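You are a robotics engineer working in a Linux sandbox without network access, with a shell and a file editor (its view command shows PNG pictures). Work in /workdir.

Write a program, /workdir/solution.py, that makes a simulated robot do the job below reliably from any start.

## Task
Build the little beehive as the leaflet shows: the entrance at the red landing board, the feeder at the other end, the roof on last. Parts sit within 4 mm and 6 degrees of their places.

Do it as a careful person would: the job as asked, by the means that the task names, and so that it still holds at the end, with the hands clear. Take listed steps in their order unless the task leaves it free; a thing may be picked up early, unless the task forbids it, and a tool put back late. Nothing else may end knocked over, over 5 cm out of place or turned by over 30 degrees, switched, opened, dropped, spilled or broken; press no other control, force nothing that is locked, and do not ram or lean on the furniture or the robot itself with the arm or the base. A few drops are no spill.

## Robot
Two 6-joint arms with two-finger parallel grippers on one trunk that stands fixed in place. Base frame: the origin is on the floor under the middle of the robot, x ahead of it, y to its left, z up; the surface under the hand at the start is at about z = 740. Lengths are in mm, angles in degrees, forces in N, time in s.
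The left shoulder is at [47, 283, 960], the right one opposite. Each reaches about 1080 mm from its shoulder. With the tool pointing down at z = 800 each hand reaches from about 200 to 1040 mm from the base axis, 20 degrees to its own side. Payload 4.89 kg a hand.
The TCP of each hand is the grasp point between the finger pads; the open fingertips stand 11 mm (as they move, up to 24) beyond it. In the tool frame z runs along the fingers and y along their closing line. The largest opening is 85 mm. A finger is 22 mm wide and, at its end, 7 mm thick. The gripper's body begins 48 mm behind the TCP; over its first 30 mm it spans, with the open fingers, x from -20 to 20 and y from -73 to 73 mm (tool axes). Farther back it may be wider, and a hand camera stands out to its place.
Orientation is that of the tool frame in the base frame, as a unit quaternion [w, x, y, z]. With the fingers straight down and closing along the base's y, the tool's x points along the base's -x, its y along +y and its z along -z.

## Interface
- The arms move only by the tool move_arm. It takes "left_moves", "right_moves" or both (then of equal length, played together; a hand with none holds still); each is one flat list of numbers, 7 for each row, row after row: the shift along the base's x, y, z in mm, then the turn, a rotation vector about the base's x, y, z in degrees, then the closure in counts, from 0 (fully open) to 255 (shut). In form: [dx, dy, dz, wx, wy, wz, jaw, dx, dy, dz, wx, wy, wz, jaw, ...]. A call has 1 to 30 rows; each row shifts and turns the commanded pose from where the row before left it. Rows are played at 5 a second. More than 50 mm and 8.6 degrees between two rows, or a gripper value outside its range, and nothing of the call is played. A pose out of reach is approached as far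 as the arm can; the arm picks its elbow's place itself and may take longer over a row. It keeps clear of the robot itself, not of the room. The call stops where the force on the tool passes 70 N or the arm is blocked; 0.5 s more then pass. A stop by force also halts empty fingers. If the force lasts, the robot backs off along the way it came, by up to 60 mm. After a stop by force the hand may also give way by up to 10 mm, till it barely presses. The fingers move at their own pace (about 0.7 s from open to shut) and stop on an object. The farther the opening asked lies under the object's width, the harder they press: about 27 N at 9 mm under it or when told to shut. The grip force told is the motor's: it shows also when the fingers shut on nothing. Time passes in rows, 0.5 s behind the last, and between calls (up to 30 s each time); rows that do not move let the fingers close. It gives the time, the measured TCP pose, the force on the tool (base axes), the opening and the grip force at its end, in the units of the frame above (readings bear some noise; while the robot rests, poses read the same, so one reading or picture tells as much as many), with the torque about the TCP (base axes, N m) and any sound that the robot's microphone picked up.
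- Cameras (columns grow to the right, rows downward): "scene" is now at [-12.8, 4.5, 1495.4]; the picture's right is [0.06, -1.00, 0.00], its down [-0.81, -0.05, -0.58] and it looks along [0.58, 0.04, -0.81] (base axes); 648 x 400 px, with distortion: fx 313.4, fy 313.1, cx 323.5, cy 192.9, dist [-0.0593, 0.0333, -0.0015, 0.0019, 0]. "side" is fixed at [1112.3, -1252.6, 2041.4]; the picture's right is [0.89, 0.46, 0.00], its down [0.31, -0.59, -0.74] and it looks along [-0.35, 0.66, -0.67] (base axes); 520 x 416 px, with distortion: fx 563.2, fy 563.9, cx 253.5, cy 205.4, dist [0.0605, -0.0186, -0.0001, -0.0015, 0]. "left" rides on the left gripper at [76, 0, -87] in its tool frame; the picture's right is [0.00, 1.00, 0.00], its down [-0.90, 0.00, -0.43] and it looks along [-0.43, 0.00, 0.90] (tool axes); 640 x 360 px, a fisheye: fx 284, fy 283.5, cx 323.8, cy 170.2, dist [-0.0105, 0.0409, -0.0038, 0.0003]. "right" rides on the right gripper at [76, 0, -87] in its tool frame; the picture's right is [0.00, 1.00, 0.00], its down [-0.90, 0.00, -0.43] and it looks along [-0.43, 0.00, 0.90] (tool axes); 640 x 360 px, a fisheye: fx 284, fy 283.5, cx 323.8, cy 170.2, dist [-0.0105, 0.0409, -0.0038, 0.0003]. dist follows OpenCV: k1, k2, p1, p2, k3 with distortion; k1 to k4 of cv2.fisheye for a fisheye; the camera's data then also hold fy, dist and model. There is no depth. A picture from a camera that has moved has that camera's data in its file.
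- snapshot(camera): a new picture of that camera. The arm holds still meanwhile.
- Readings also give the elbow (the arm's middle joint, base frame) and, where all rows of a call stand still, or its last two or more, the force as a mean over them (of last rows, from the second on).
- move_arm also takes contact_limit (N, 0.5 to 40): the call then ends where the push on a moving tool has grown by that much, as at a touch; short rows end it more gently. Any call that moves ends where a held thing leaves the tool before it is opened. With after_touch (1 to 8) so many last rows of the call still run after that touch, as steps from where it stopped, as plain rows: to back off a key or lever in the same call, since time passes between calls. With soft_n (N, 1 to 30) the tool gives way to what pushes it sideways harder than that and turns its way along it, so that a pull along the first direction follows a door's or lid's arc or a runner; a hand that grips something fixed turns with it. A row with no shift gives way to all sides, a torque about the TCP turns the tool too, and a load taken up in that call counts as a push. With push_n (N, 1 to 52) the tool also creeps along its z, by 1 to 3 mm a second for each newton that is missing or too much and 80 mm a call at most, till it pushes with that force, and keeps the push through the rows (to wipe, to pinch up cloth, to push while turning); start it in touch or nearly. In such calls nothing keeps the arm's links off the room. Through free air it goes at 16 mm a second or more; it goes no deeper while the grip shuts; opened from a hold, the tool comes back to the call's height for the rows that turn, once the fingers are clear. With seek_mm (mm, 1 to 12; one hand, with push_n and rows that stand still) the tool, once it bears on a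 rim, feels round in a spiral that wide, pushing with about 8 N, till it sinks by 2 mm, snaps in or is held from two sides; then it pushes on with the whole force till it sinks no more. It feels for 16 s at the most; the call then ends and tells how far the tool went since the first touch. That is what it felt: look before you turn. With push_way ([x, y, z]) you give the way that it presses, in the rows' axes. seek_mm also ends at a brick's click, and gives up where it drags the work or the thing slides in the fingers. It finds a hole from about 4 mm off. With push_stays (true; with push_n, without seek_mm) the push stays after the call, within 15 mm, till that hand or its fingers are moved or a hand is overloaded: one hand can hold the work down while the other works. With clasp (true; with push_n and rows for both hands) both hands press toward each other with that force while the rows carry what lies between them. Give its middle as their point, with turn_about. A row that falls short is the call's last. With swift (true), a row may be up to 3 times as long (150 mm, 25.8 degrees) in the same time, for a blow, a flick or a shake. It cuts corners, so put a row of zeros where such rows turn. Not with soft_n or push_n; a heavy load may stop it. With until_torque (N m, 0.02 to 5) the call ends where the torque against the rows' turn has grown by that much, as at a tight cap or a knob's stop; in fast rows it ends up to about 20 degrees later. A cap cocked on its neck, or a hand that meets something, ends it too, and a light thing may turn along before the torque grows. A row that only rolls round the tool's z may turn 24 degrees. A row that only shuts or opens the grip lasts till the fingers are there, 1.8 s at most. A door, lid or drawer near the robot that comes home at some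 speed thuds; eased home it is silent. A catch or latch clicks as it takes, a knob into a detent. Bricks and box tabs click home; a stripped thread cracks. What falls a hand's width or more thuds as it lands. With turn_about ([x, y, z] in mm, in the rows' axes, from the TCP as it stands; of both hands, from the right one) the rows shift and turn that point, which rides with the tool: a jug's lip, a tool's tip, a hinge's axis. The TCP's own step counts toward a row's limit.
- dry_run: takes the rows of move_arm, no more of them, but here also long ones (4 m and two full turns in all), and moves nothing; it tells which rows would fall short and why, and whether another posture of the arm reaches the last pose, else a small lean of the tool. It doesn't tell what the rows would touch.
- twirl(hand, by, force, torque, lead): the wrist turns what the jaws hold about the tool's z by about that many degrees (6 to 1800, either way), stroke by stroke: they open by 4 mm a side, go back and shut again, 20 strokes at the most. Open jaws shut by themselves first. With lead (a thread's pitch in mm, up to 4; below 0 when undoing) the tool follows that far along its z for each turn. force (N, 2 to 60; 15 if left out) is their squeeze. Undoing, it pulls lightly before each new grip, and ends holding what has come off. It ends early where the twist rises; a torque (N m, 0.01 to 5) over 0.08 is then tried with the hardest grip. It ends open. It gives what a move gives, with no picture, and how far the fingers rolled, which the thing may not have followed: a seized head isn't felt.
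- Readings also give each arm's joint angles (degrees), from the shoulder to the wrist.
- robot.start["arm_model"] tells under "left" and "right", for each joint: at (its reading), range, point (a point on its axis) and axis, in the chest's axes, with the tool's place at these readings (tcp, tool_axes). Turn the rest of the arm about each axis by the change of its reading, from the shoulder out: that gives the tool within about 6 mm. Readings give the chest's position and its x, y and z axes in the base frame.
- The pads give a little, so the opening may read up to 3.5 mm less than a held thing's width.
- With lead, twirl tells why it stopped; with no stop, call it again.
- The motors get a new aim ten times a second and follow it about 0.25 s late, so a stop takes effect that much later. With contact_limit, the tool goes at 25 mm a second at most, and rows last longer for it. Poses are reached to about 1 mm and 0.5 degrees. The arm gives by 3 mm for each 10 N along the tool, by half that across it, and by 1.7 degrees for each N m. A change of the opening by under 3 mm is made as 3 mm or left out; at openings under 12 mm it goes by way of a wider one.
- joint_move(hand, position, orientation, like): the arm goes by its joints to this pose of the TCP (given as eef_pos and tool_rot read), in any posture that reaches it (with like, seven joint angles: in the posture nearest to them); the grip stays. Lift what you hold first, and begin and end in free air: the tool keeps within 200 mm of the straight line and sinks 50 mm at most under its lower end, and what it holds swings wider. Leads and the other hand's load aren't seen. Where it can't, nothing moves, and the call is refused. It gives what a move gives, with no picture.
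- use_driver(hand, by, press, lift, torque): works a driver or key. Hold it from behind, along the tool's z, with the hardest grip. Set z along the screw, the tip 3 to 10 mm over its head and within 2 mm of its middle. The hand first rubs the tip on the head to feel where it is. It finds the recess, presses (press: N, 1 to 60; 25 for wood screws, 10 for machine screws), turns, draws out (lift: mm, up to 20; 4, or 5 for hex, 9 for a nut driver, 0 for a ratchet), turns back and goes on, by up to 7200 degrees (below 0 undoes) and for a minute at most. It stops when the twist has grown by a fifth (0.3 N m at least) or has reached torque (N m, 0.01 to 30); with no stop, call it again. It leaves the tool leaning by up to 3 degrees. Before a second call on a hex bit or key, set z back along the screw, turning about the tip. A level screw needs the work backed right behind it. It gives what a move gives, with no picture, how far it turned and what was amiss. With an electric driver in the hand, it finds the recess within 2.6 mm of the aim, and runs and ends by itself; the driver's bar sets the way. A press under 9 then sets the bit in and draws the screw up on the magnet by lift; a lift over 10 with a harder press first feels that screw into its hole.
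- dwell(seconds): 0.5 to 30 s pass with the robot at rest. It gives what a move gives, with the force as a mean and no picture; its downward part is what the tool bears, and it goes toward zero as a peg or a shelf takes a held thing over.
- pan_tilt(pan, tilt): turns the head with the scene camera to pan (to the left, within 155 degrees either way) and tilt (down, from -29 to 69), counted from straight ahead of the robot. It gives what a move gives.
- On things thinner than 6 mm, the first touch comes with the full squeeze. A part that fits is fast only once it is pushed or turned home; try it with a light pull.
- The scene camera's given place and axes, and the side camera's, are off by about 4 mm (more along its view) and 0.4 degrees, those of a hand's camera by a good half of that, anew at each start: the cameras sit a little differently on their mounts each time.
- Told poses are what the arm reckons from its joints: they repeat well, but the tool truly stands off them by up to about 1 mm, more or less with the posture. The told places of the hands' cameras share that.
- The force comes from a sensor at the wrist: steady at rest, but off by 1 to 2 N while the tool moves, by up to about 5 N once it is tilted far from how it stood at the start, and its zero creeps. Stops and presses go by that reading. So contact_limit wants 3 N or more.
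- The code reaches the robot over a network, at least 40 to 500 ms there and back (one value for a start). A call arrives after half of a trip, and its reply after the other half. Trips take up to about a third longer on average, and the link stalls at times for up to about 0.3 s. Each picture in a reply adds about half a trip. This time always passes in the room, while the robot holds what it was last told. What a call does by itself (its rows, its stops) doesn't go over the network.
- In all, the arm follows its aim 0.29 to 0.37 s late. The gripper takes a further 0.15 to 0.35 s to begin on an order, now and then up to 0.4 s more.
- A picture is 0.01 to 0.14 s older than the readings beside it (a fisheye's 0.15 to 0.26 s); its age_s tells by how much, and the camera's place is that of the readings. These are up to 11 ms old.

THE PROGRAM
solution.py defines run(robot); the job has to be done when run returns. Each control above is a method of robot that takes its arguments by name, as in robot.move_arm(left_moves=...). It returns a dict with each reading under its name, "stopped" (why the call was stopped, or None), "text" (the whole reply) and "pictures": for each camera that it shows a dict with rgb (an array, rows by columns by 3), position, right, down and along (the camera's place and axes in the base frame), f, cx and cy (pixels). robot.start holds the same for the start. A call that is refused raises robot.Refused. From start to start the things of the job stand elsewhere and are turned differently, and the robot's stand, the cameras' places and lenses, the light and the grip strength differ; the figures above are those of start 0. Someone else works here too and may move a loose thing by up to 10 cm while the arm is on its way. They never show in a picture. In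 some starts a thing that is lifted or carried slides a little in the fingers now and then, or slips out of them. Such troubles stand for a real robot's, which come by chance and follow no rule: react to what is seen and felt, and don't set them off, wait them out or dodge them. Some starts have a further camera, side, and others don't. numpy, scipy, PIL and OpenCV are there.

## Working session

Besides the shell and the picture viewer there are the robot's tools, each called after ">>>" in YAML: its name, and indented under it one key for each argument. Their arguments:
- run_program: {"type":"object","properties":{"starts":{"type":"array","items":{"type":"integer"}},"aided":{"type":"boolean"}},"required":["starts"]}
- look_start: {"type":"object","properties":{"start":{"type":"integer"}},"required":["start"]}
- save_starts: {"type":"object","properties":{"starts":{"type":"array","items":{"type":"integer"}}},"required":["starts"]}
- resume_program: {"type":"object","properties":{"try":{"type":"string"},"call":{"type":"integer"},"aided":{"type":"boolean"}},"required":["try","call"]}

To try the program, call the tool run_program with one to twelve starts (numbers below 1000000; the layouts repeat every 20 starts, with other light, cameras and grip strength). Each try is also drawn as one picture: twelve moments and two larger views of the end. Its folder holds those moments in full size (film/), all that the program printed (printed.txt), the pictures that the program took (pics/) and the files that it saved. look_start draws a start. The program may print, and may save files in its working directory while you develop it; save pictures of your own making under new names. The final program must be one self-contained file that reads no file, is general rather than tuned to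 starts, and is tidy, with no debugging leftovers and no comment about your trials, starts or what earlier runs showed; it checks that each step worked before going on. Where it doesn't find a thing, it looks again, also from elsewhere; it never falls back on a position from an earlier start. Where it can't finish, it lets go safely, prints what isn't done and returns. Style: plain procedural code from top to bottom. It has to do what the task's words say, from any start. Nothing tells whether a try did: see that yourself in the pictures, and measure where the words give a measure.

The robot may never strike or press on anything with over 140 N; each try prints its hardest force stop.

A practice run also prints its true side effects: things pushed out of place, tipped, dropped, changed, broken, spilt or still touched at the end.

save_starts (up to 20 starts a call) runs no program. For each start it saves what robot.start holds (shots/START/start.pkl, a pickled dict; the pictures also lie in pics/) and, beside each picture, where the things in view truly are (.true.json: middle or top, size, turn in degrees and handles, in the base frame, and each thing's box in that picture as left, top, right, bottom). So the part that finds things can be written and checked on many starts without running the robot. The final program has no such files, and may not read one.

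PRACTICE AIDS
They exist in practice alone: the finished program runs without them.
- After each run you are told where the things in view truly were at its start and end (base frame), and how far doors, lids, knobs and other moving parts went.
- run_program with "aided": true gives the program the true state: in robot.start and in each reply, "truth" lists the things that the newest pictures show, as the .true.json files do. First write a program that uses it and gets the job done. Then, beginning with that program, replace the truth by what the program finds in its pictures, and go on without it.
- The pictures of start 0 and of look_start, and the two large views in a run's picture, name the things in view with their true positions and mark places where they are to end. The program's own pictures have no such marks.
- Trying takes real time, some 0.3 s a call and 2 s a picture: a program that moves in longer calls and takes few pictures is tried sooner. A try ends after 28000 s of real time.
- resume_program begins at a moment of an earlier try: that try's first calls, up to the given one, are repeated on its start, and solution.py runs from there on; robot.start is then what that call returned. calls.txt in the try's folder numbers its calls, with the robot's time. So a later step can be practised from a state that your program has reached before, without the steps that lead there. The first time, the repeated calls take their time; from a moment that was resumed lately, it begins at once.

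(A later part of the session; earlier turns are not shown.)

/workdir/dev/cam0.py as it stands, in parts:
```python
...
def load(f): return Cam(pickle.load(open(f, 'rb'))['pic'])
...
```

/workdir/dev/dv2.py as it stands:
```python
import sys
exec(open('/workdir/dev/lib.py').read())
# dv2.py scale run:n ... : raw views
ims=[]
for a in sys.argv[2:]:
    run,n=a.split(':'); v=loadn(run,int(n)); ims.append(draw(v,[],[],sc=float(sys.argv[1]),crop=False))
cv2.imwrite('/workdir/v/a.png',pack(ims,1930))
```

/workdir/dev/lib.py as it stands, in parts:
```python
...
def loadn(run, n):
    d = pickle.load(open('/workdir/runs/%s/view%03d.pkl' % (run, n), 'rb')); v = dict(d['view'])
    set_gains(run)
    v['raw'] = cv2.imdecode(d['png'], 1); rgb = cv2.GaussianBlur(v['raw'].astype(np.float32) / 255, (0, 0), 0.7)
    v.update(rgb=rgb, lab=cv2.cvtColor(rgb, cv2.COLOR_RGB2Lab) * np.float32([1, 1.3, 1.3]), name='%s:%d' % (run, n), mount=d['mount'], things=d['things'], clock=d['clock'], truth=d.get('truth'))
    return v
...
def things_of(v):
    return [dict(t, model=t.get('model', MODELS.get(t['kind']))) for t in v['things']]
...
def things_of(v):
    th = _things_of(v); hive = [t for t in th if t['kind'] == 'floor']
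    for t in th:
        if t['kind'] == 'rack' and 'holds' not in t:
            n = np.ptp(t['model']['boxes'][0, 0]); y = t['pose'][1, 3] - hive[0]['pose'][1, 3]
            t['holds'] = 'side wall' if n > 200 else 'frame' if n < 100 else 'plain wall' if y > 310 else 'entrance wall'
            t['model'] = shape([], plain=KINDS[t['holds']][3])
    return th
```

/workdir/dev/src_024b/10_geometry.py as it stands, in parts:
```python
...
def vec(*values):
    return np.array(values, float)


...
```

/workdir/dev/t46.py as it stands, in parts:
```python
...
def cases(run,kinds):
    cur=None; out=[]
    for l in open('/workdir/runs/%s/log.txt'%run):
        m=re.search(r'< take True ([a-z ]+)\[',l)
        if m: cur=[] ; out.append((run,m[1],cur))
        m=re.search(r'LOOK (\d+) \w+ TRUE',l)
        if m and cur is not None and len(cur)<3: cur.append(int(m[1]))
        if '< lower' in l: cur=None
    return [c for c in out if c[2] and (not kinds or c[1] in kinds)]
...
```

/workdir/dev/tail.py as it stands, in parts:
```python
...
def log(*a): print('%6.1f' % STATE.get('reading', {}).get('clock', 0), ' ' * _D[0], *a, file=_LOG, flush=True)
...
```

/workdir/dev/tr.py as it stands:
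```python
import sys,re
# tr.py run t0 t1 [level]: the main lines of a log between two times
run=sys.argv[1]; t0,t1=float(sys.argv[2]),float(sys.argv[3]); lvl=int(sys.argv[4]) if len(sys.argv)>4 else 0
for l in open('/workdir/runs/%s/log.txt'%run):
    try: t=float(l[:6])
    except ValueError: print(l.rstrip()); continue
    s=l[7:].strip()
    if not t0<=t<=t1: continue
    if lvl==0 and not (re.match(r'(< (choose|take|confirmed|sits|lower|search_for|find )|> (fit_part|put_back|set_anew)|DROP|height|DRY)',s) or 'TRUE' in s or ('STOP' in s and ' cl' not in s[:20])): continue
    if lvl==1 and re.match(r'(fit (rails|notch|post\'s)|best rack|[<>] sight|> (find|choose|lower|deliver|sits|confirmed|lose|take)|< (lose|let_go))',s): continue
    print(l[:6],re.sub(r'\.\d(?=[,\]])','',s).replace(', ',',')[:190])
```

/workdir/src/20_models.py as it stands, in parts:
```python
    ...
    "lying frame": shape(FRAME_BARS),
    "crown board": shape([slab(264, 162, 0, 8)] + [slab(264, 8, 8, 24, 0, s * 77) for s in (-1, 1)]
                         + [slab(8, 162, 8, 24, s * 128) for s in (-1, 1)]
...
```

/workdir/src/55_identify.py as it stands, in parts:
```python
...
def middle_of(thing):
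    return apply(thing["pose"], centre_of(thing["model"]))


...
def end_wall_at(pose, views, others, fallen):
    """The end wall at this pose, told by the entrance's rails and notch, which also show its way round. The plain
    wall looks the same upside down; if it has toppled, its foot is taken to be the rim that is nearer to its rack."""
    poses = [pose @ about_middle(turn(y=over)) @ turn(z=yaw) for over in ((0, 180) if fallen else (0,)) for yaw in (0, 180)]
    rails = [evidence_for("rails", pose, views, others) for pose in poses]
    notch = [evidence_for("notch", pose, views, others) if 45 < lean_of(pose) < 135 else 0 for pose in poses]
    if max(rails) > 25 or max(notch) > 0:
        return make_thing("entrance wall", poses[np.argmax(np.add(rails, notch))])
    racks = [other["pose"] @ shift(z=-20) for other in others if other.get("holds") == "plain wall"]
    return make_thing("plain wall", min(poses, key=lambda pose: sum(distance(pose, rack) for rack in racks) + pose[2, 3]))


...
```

```bash
cd /workdir; python dev/tr.py 025_start20 709 860 1 | grep -v "^.\{7\}\. " | grep -v "^.\{7\}fit\|best" | cut -c1-220 | head -40; python dev/tr.py 025_start31 631 930 1 | grep -v "^.\{7\}\. " | grep -v "^.\{7\}fit\|best" | cut -c1-220 | head -50; cat dev/fallen.py
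```

```text
 709.3 LOOK 70 right
 709.3 < sits True slide[534,-114,763,-0,-0,-0]m0.43
 709.3 < deliver True
 709.3 < fit_part True
 709.3 > fit_part (feeder,[-90,0,15,0,0,90])
 709.3 < choose (right,feeder[601,-225,751,0,-0,-179]m0.47,grip[-0,-10,94,180,0,180],[-90,0,15,0,0,90])
 709.3 > measure_hive (right)
 709.3 < measure_hive None
 717.0 > grasp (right,feeder[601,-225,751,0,-0,-179]m0.47,grip[-0,-10,94,180,0,180])
 717.0 LOOK 71 right
 727.3 < grasp True feeder[0,10,94,180,0,180]m0.60
 729.4 < take True feeder[0,10,94,180,0,180]m0.60
 729.4 DROP feeder 15 36
 738.0 LOOK 72 right TRUE entrance wall off [-28,-31,-140] yaw -100.0 tilt 0
 738.0 < lower False
 738.0 > search_for (feeder,[562,-80,912,0,-0,100])
 742.6 LOOK 73 right
 747.1 LOOK 74 right
 751.7 LOOK 75 right
 751.7 < find (feeder[733,72,750,87,0,-82]m0.43,feeder[641,61,752,91,-0,97]m0.35,feeder[639,59,757,92,-0,97]m0.31,feeder[716,68,779,77,6,-80]m0.26)
 751.7 > park (right)
 786.0 < park True
 794.2 LOOK 76 left
 799.7 LOOK 77 left
 805.1 LOOK 78 left
 810.5 LOOK 79 left
 810.5 < confirmed False post rack[370,-77,757,0,-0,-89]m0.41
 822.5 LOOK 80 left
 827.9 LOOK 81 left
 833.3 LOOK 82 left
 838.7 LOOK 83 left
 838.7 < confirmed False post rack[370,-77,757,0,-0,-89]m0.41
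 850.6 LOOK 84 left
 856.0 LOOK 85 left
 631.8 LOOK 68 left
 631.8 < sits True slide[434,-15,763,-0,-0,-0]m0.38
 631.8 < deliver True
 631.8 < fit_part True
 631.8 > fit_part (feeder,[-90,0,15,0,0,90])
 631.8 < choose (left,feeder[501,-125,750,0,0,-179]m0.46,grip[-0,-10,94,180,0,180],[-90,0,15,0,0,90])
 631.8 > measure_hive (left)
 631.8 < measure_hive None
 644.7 > grasp (left,feeder[501,-125,750,0,0,-179]m0.46,grip[-0,-10,94,180,0,180])
 644.7 LOOK 69 left
 653.5 < grasp True feeder[-0,10,94,180,0,180]m0.65
 655.3 < take True feeder[-0,10,94,180,0,180]m0.65
 655.3 DROP feeder 22 36
 664.3 LOOK 70 left TRUE syrup feeder off [-24,42,-136] yaw 76.6 tilt 76
 664.3 < lower False
 664.3 > search_for (feeder,[463,107,913,0,-0,-51])
 670.9 LOOK 71 left
 675.0 LOOK 72 left
 679.1 LOOK 73 left
 679.1 < find ()
 713.0 LOOK 74 left
 716.1 LOOK 75 left
 719.3 LOOK 76 left
 722.1 LOOK 77 left
 722.1 > park (left)
 725.4 < park True
 729.1 LOOK 78 right
 731.9 LOOK 79 right
 735.2 LOOK 80 right
 738.0 LOOK 81 right
 738.0 < find ()
 738.0 > park (right)
 772.2 < park True
 776.0 LOOK 82 left
 778.8 LOOK 83 left
 782.1 LOOK 84 left
 785.1 LOOK 85 left
 785.1 > park (left)
 788.4 < park True
 792.1 LOOK 86 right
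 795.0 LOOK 87 right
 798.2 LOOK 88 right
 801.1 LOOK 89 right
 801.1 < find ()
 801.1 < search_for False
 801.1 < deliver False
 801.1 > search_for (feeder)
 834.8 LOOK 90 right
 837.9 LOOK 91 right
 841.1 LOOK 92 right
import os; os.environ['OMP_NUM_THREADS']=os.environ['OPENBLAS_NUM_THREADS']='1'
exec(open('/workdir/dev/lib.py').read())
import re,time
cv2.setNumThreads(1)
CASES=[(os.path.basename(r),)+eval(l.split('CASE')[1]) for r in sorted(glob.glob('/workdir/runs/018_*')) for l in open(r+'/log.txt') if 'CASE' in l]
def odd(c): return c[4]>c[3] and (c[7]>2 or c[1]=='cork')
```

```bash
cd /workdir; python dev/dv2.py 1 025_start20:73 025_start20:74 025_start20:75 025_start31:71 025_start31:72 025_start31:73 025_start20:76 025_start20:77 025_start20:78; python - <<'E'
exec(open('/workdir/dev/lib.py').read())
for r,n in (('025_start20',74),('025_start31',72)):
    print([t for t in loadn(r,n)['truth'] if 'feeder' in t['name']])
E
```

```text
[{'name': 'syrup feeder', 'centre': [689.0, 67.0, 752.0], 'size': [24.0, 144.0, 94.0], 'yaw': 7.0, 'tilt': 90, 'foot_top_z': [740.0, 764.0]}]
[{'name': 'syrup feeder', 'centre': [438.0, 150.0, 824.0], 'size': [24.0, 144.0, 94.0], 'yaw': 25.0, 'tilt': 76, 'foot_top_z': [743.0, 906.0]}]
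```

View /workdir/v/a.png

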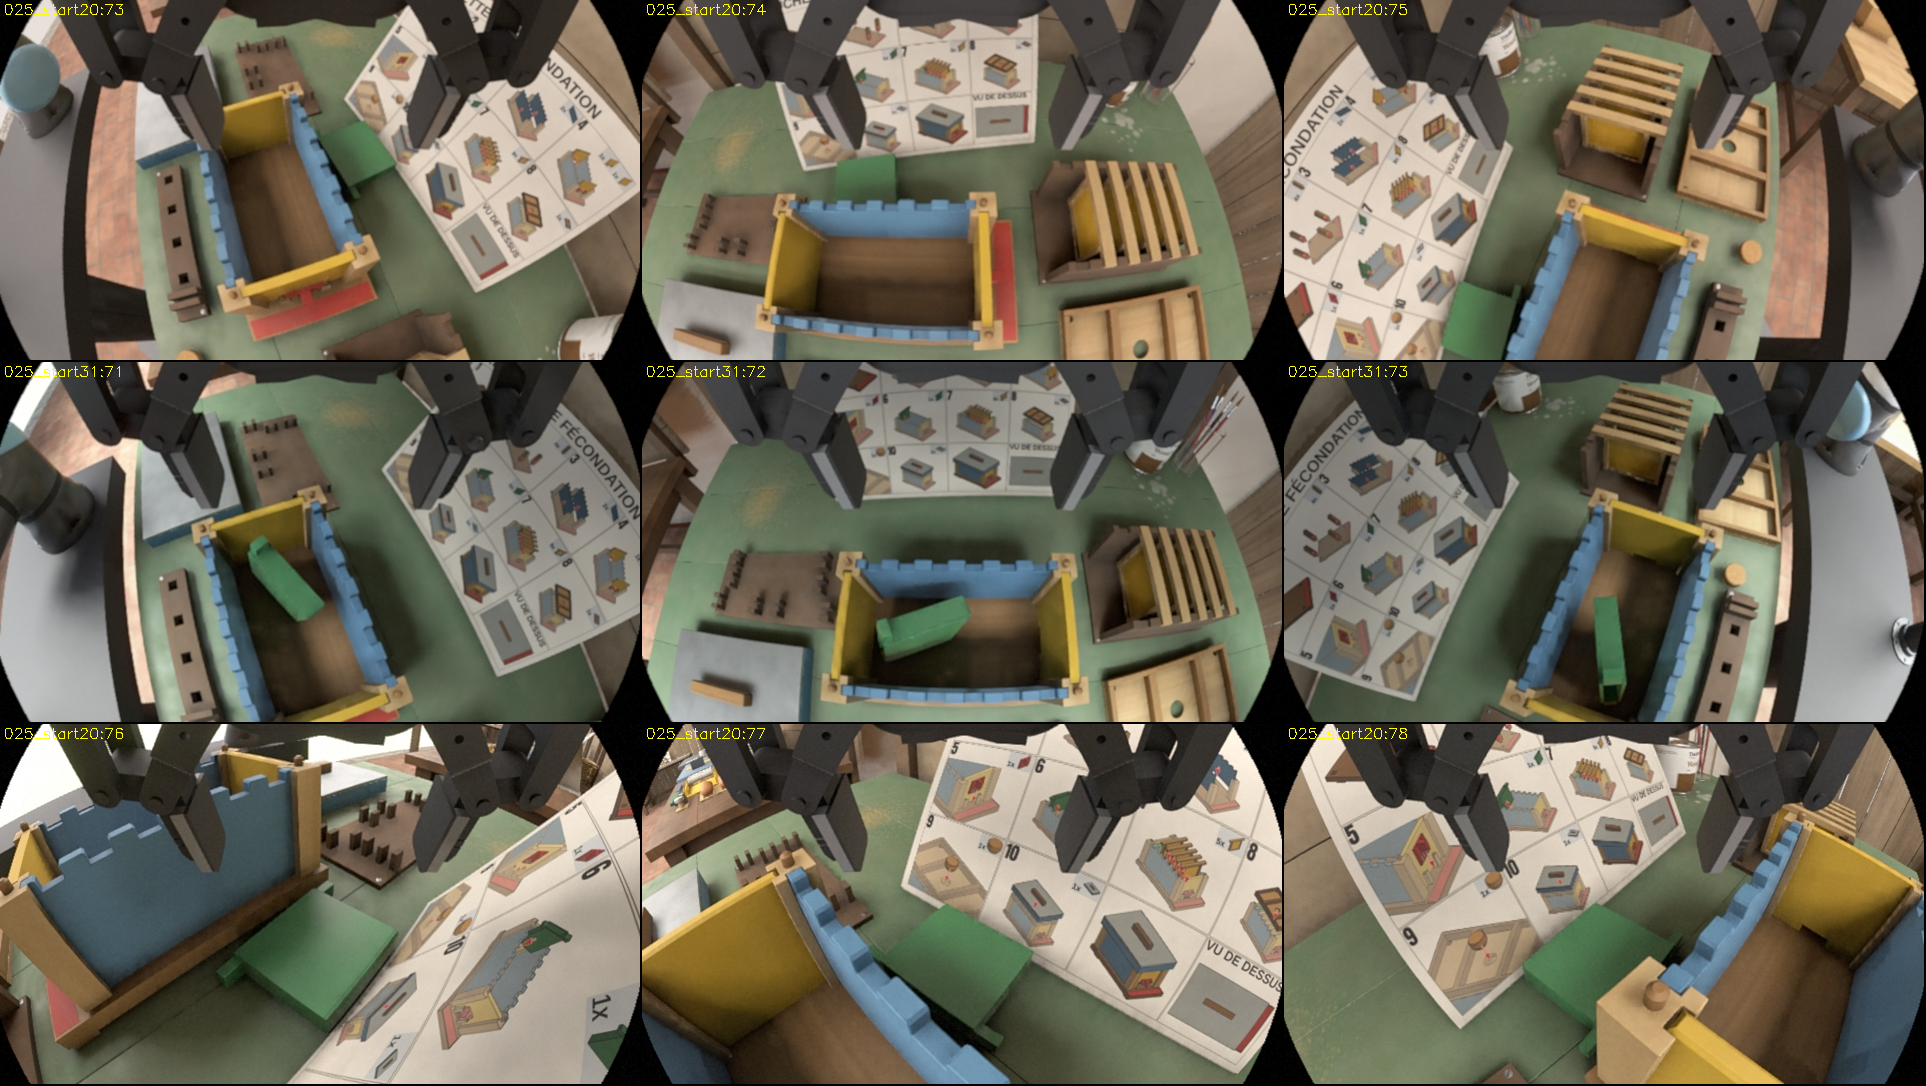

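```bash
cd /workdir; cat > dev/t64.py <<'E'
exec(open('/workdir/dev/lib.py').read())
import os,re
# library of falls: every search_for with a last-seen pose that follows a failed lower
out=[]
for r in sorted(glob.glob('/workdir/runs/0[12]*_start*')):
    if not os.path.exists(r+'/log.txt'): continue
    run=os.path.basename(r)
    if run<'016' or run[:3]=='018': continue
    L=open(r+'/log.txt').read().split('\n')
    for i,l in enumerate(L):
        m=re.search(r'> search_for \(([a-z ]+), (\[.*\])\)',l)
        if not m: continue
        back=' '.join(L[max(0,i-4):i])
        if '< lower False' not in back and 'sits False' not in back: continue
        kind=m[1]; last=eval(m[2]); d=len(l[7:])-len(l[7:].lstrip()); j=i+1
        while j<len(L)-1 and not ('< search_for' in L[j]): j+=1
        groups=[[]]
        for x in L[i:j]:
            if '> confirmed' in x or '< confirmed' in x: groups.append([])
            k=re.search(r'LOOK (\d+)',x)
            if k: groups[-1].append(int(k[1]))
        groups=[g for g in groups if g]
        if not groups: continue
        conf=[x for x in L[i:j] if '< confirmed True' in x]; got=eval(re.search(r'(\[.*\])',conf[0])[1]) if conf else None
        k=i
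        while k>0 and '> fit_part' not in L[k]: k-=1
        forced=any('DROP' in x for x in L[k:i])
        res=[x for x in L[j:] if '< fit_part' in x][:1]
        v=loadn(run,groups[0][min(1,len(groups[0])-1)]); tr=None
        if v['truth']:
            known=[middle_of(t) for t in things_of(v) if t['kind']==kind]
            name={'plain wall':'end wall','crown board':'crown','slide':'slide'}.get(kind,kind)
            c=[t for t in v['truth'] if name in t['name'] and 'rack' not in t['name'] and all(np.linalg.norm(k-t['centre'])>12 for k in known)]
            if c: tr=max(c,key=lambda t:(t['tilt']>2,-abs(t['centre'][2]-820)>-12 and -1 or 0,-np.linalg.norm(vec(*t['centre'][:2])-last[:2])))
        out.append(dict(run=run,kind=kind,last=last,groups=groups,got=got,truth=tr,forced=forced,ok=bool(res and 'True' in res[0])))
pickle.dump(out,open('/workdir/dev/falls.pkl','wb'))
for n,c in sorted(enumerate(out),key=lambda e:e[1]['kind']):
    t=c['truth']
    print(n,c['run'].replace('_start','_'),c['kind'],'F' if c['forced'] else 'NAT','ok' if c['ok'] else 'FAIL',[len(g) for g in c['groups']][:5],'got',c['got'] and [round(x) for x in c['got']],'true',t and ([round(x) for x in t['centre']],t['yaw'],t['tilt']))
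E
python dev/t64.py 2>&1 | sed 's/, /,/g'
```

```text
Traceback (most recent call last):
  File "/workdir/dev/t64.py",line 24,in <module>
    conf=[x for x in L[i:j] if '< confirmed True' in x]; got=eval(re.search(r'(\[.*\])',conf[0])[1]) if conf else None
                                                                  ~~~~~~~~~~~~~~~~~~~~~~~~~~~~~~^^^
TypeError: 'NoneType' object is not subscriptable
```

```bash
cd /workdir; sed -i "s/if '< confirmed True' in x\]/if '< confirmed True' in x and '[' in x]/" dev/t64.py; python dev/t64.py 2>&1 | sed 's/, /,/g'
```

```text
1 016_51 crown board NAT ok [3] got None true ([301,-252,752],-85.0,0)
30 020_0 crown board F ok [11,4] got None true ([405,-358,752],-90.0,0)
39 020_17 crown board F ok [11,2] got None true ([357,-469,752],-93.0,0)
46 020_18 crown board F ok [11,4] got None true ([417,-411,752],-87.0,0)
56 020_3 crown board F ok [11,2] got None true ([293,-348,752],-93.0,0)
95 025_20 crown board F ok [3,4] got [425,-255,754,0,6,-98] true ([425,-256,766],-98.0,6)
99 025_23 crown board F ok [3,3] got [313,-349,740,0,0,87] true ([313,-349,752],-93.0,0)
106 025_27 crown board F ok [3,3] got [345,-424,740,0,0,93] true ([345,-425,752],-87.0,0)
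112 025_33 crown board F ok [3,3] got [314,-225,740,0,0,91] true ([315,-224,752],-89.0,0)
73 024_23 entrance wall F ok [11,4] got [470,246,762,4,14,-92] true ([461,233,815],-92.0,15)
76 024_24 entrance wall F FAIL [11,4] got [712,208,788,-107,6,-117] true ([760,185,777],-117.0,106)
79 024_25 entrance wall F ok [11,4] got [568,248,748,5,0,-90] true ([559,248,803],-90.0,5)
86 024_28 entrance wall F ok [11,4] got [466,249,762,-4,-14,-91] true ([466,263,815],-91.0,15)
89 024_30 entrance wall F ok [11,4] got [694,243,760,29,-10,-96] true ([664,254,805],-96.0,31)
92 024_33 entrance wall F FAIL [11,4] got [470,346,775,84,0,-90] true ([415,346,776],-90.0,85)
0 016_42 feeder NAT FAIL [19] got None true ([770,-383,752],13.0,90)
27 020_0 feeder F ok [11,4] got None true ([594,-226,799],-90.0,0)
36 020_17 feeder F ok [11,4] got None true ([548,-325,799],-91.0,0)
43 020_18 feeder F ok [11,4] got None true ([612,-274,798],-90.0,2)
50 020_19 feeder F FAIL [19] got None true ([727,-222,758],-174.0,83)
53 020_3 feeder F ok [11,4] got None true ([505,-226,799],-90.0,0)
93 025_20 feeder F FAIL [3,4,4,4,4] got None true ([689,67,752],7.0,90)
97 025_23 feeder F ok [3,4] got [511,-233,756,0,4,173] true ([508,-233,803],-97.0,4)
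102 025_24 feeder F ok [3,4] got [635,66,764,0,0,144] true ([635,66,811],53.0,0)
104 025_27 feeder F ok [3,4] got [552,-325,752,0,0,0] true ([552,-324,799],-90.0,0)
108 025_31 feeder F FAIL [19] got None true ([438,150,824],25.0,76)
110 025_33 feeder F ok [11,4] got [482,34,813,0,76,107] true ([469,78,824],17.0,76)
28 020_0 frame F ok [3,4] got None true ([603,-262,800],-91.0,0)
29 020_0 frame F ok [3,4,8,4] got None true ([602,-369,800],-90.0,0)
37 020_17 frame F ok [3,4,8,4] got None true ([559,-505,800],-90.0,0)
38 020_17 frame F ok [3,4,4,8,4] got None true ([553,-397,800],-91.0,0)
44 020_18 frame F ok [3,4,8,4] got None true ([597,-455,800],-90.0,0)
45 020_18 frame F ok [3,4,8,4] got None true ([606,-347,800],-90.0,0)
54 020_3 frame F ok [3,4] got None true ([502,-261,800],-90.0,0)
55 020_3 frame F ok [3,3,3,8,4] got None true ([496,-369,800],-89.0,0)
94 025_20 frame F ok [3,4] got [602,-368,754,-1,0,180] true ([601,-262,800],-90.0,0)
98 025_23 frame F ok [3,4] got [502,-333,754,0,0,0] true ([494,-260,800],-90.0,0)
103 025_24 frame F FAIL [3,4,4,4,4] got None true ([630,26,772],-48.0,90)
105 025_27 frame F ok [3,4] got [552,-397,754,0,0,0] true ([485,-179,828],-90.0,0)
109 025_31 frame F FAIL [3,4,4,3,3] got None true ([468,155,892],-30.0,75)
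111 025_33 frame F ok [3,4] got [586,82,748,90,0,12] true ([596,37,748],102.0,90)
70 022_63 plain wall NAT FAIL [3,4,4,4,8] got None true ([535,368,768],-80.0,88)
72 024_23 plain wall F ok [3,4,4,8,4] got [451,387,747,9,0,90] true ([468,386,803],-90.0,0)
75 024_24 plain wall F ok [11,4] got [696,404,774,85,2,-56] true ([650,374,779],-57.0,87)
78 024_25 plain wall F ok [3,4,8,4] got [567,390,775,85,0,-91] true ([513,390,781],-91.0,86)
81 024_26 plain wall F FAIL [3,4] got [509,292,802,85,-82,5] true ([514,359,803],-90.0,5)
82 024_26 plain wall F FAIL [19] got None true ([488,127,843],0.0,22)
85 024_28 plain wall F ok [3,4] got [448,239,756,9,3,90] true ([435,383,780],-82.0,87)
88 024_30 plain wall F ok [3,4,4,8,4] got [686,441,801,90,71,1] true ([669,389,803],-90.0,0)
91 024_33 plain wall F ok [3,4,8,4] got [491,502,776,89,2,-50] true ([450,468,779],-50.0,87)
4 019_0 post F ok [3,2,3,4,4] got None true ([351,33,813],-92.0,25)
5 019_0 post F ok [3,4,4,4,4] got None true ([351,33,813],-92.0,25)
6 019_0 post F ok [3,3] got None true ([351,33,813],-92.0,25)
7 019_1 post F ok [3,3] got None true ([370,22,810],-92.0,0)
8 019_1 post F ok [3,4,3,4,4] got None true ([-134,282,14],44.0,90)
9 019_1 post F ok [3,3] got None true ([-134,282,14],44.0,90)
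10 019_10 post F ok [3,1,3,8,4] got None true ([535,193,754],-90.0,90)
11 019_10 post F ok [3,2] got None true ([171,-261,14],151.0,90)
12 019_13 post F ok [3,4,4,4,8] got None true ([203,42,792],-77.0,66)
13 019_13 post F ok [3,4] got None true ([329,90,754],177.0,90)
14 019_3 post F ok [3,3] got None true ([394,6,778],-106.0,90)
15 019_3 post F ok [3,3,3,8,4] got None true ([212,-39,791],-88.0,68)
16 019_3 post F ok [3,4] got None true ([227,-47,778],-98.0,87)
17 019_4 post F ok [3,3,4,8,4] got None true ([517,187,754],-95.0,90)
18 019_4 post F ok [3,3,4,3,4] got None true ([194,-82,60],-174.0,90)
19 019_6 post F ok [3,3] got None true ([383,0,775],-142.0,82)
20 019_6 post F ok [3,3,4,3,2] got None true ([319,-19,793],-174.0,65)
21 019_6 post F ok [3,4] got None true ([319,-19,793],-174.0,65)
22 019_7 post F ok [3,4,4,4,8] got None true ([268,-173,14],-110.0,90)
23 019_7 post F ok [3,4,3,3,4] got None true ([268,-173,14],-110.0,90)
24 019_7 post F ok [3,3] got None true ([268,-173,14],-110.0,90)
64 021_63 post NAT ok [24] got None true ([280,106,825],-78.0,15)
67 021_79 post NAT ok [53] got None true ([602,-108,816],-90.0,0)
68 021_79 post NAT ok [7] got None true ([563,-118,778],-82.0,90)
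83 024_27 post NAT FAIL [3,4] got [375,-153,756,-10,90,-98] true ([377,-205,754],-177.0,90)
101 025_24 post NAT ok [3,4] got [667,-88,778,69,90,-24] true ([664,-139,778],131.0,90)
2 016_51 roof NAT ok [11] got None true None
3 016_51 roof NAT ok [11] got None true None
31 020_0 roof F ok [11,4] got None true None
40 020_17 roof F ok [11,4] got None true None
47 020_18 roof F ok [11,4] got None true None
57 020_3 roof F ok [11,3] got None true None
66 021_73 roof NAT ok [6] got None true None
96 025_20 roof F ok [3,4] got [394,321,740,0,0,-90] true None
100 025_23 roof F ok [3,3] got [340,343,740,0,0,-90] true None
107 025_27 roof F FAIL [3,3,8,4] got [414,267,766,-1,-3,15] true None
113 025_33 roof F FAIL [3,4,8] got None true None
25 020_0 side wall F ok [11,4] got None true ([652,311,803],-90.0,0)
26 020_0 side wall F ok [11,4] got None true ([618,303,815],-95.0,7)
32 020_11 side wall F ok [11,4] got None true ([552,413,803],-90.0,0)
33 020_11 side wall F FAIL [11,4] got None true ([544,417,777],-97.0,90)
34 020_17 side wall F ok [11,4] got None true ([602,210,803],-90.0,0)
35 020_17 side wall F ok [11,4] got None true ([560,227,803],-90.0,0)
41 020_18 side wall F ok [11,4] got None true ([648,274,803],-90.0,5)
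42 020_18 side wall F ok [11,4] got None true ([610,263,803],-90.0,0)
48 020_19 side wall F ok [11,4] got None true ([653,325,803],-90.0,0)
49 020_19 side wall F ok [11,4] got None true ([606,322,803],-90.0,5)
51 020_3 side wall F ok [11,4] got None true ([548,311,803],-90.0,5)
52 020_3 side wall F ok [11,4] got None true ([509,319,803],-90.0,0)
58 020_4 side wall F ok [11,4] got None true ([797,324,792],-90.0,69)
59 020_6 side wall F ok [11,4] got None true ([602,317,803],-90.0,0)
60 020_6 side wall F FAIL [11,4] got None true ([609,346,768],-97.0,91)
61 020_7 side wall F FAIL [19] got None true ([597,211,806],-80.0,28)
62 020_9 side wall F ok [11,4] got None true ([752,311,803],-90.0,0)
63 020_9 side wall F FAIL [11,4,8,4] got None true ([714,316,803],-90.0,5)
69 022_101 side wall NAT ok [11,4] got [610,270,747,0,0,90] true ([610,270,803],-90.0,0)
71 024_23 side wall F ok [11,4] got [553,296,747,0,0,90] true ([552,296,803],-91.0,0)
74 024_24 side wall F ok [11,4] got [752,318,747,0,0,90] true ([752,318,803],-90.0,0)
77 024_25 side wall F ok [11,4] got [652,313,746,0,0,-90] true ([652,313,803],-90.0,0)
80 024_26 side wall F ok [11,4] got [601,318,746,-4,0,90] true ([598,318,803],-90.0,5)
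84 024_28 side wall F ok [11,4] got [535,316,792,116,0,90] true ([585,317,768],-90.0,116)
87 024_30 side wall F ok [11,4] got [861,320,744,71,0,-91] true ([808,321,763],-91.0,71)
90 024_33 side wall F ok [11,4] got [552,428,746,0,0,90] true ([553,429,803],-90.0,0)
65 021_71 slide NAT FAIL [7] got None true ([433,-80,763],-6.0,180)
```

```bash
cd /workdir; python - <<'E'
import pickle
F=pickle.load(open('dev/falls.pkl','rb'))
for i in (107,113,103,109): print(F[i]['groups'][:5])
E
python dev/dv2.py 1 025_start27:209 025_start27:210 025_start33:163 025_start33:175 025_start24:116 025_start31:122
```

```text
[[194, 195, 196], [197, 198, 199], [200, 201, 202, 203, 204, 205, 206, 207], [208, 209, 210, 211]]
[[162, 163, 164], [165, 166, 167, 168], [169, 170, 171, 172, 173, 174, 175, 176]]
[[107, 108, 109], [110, 111, 112, 113], [114, 115, 116, 117], [118, 119, 120, 121], [122, 123, 124, 125]]
[[115, 116, 117], [118, 119, 120, 121], [122, 123, 124, 125], [126, 127, 128], [129, 130, 131]]
```

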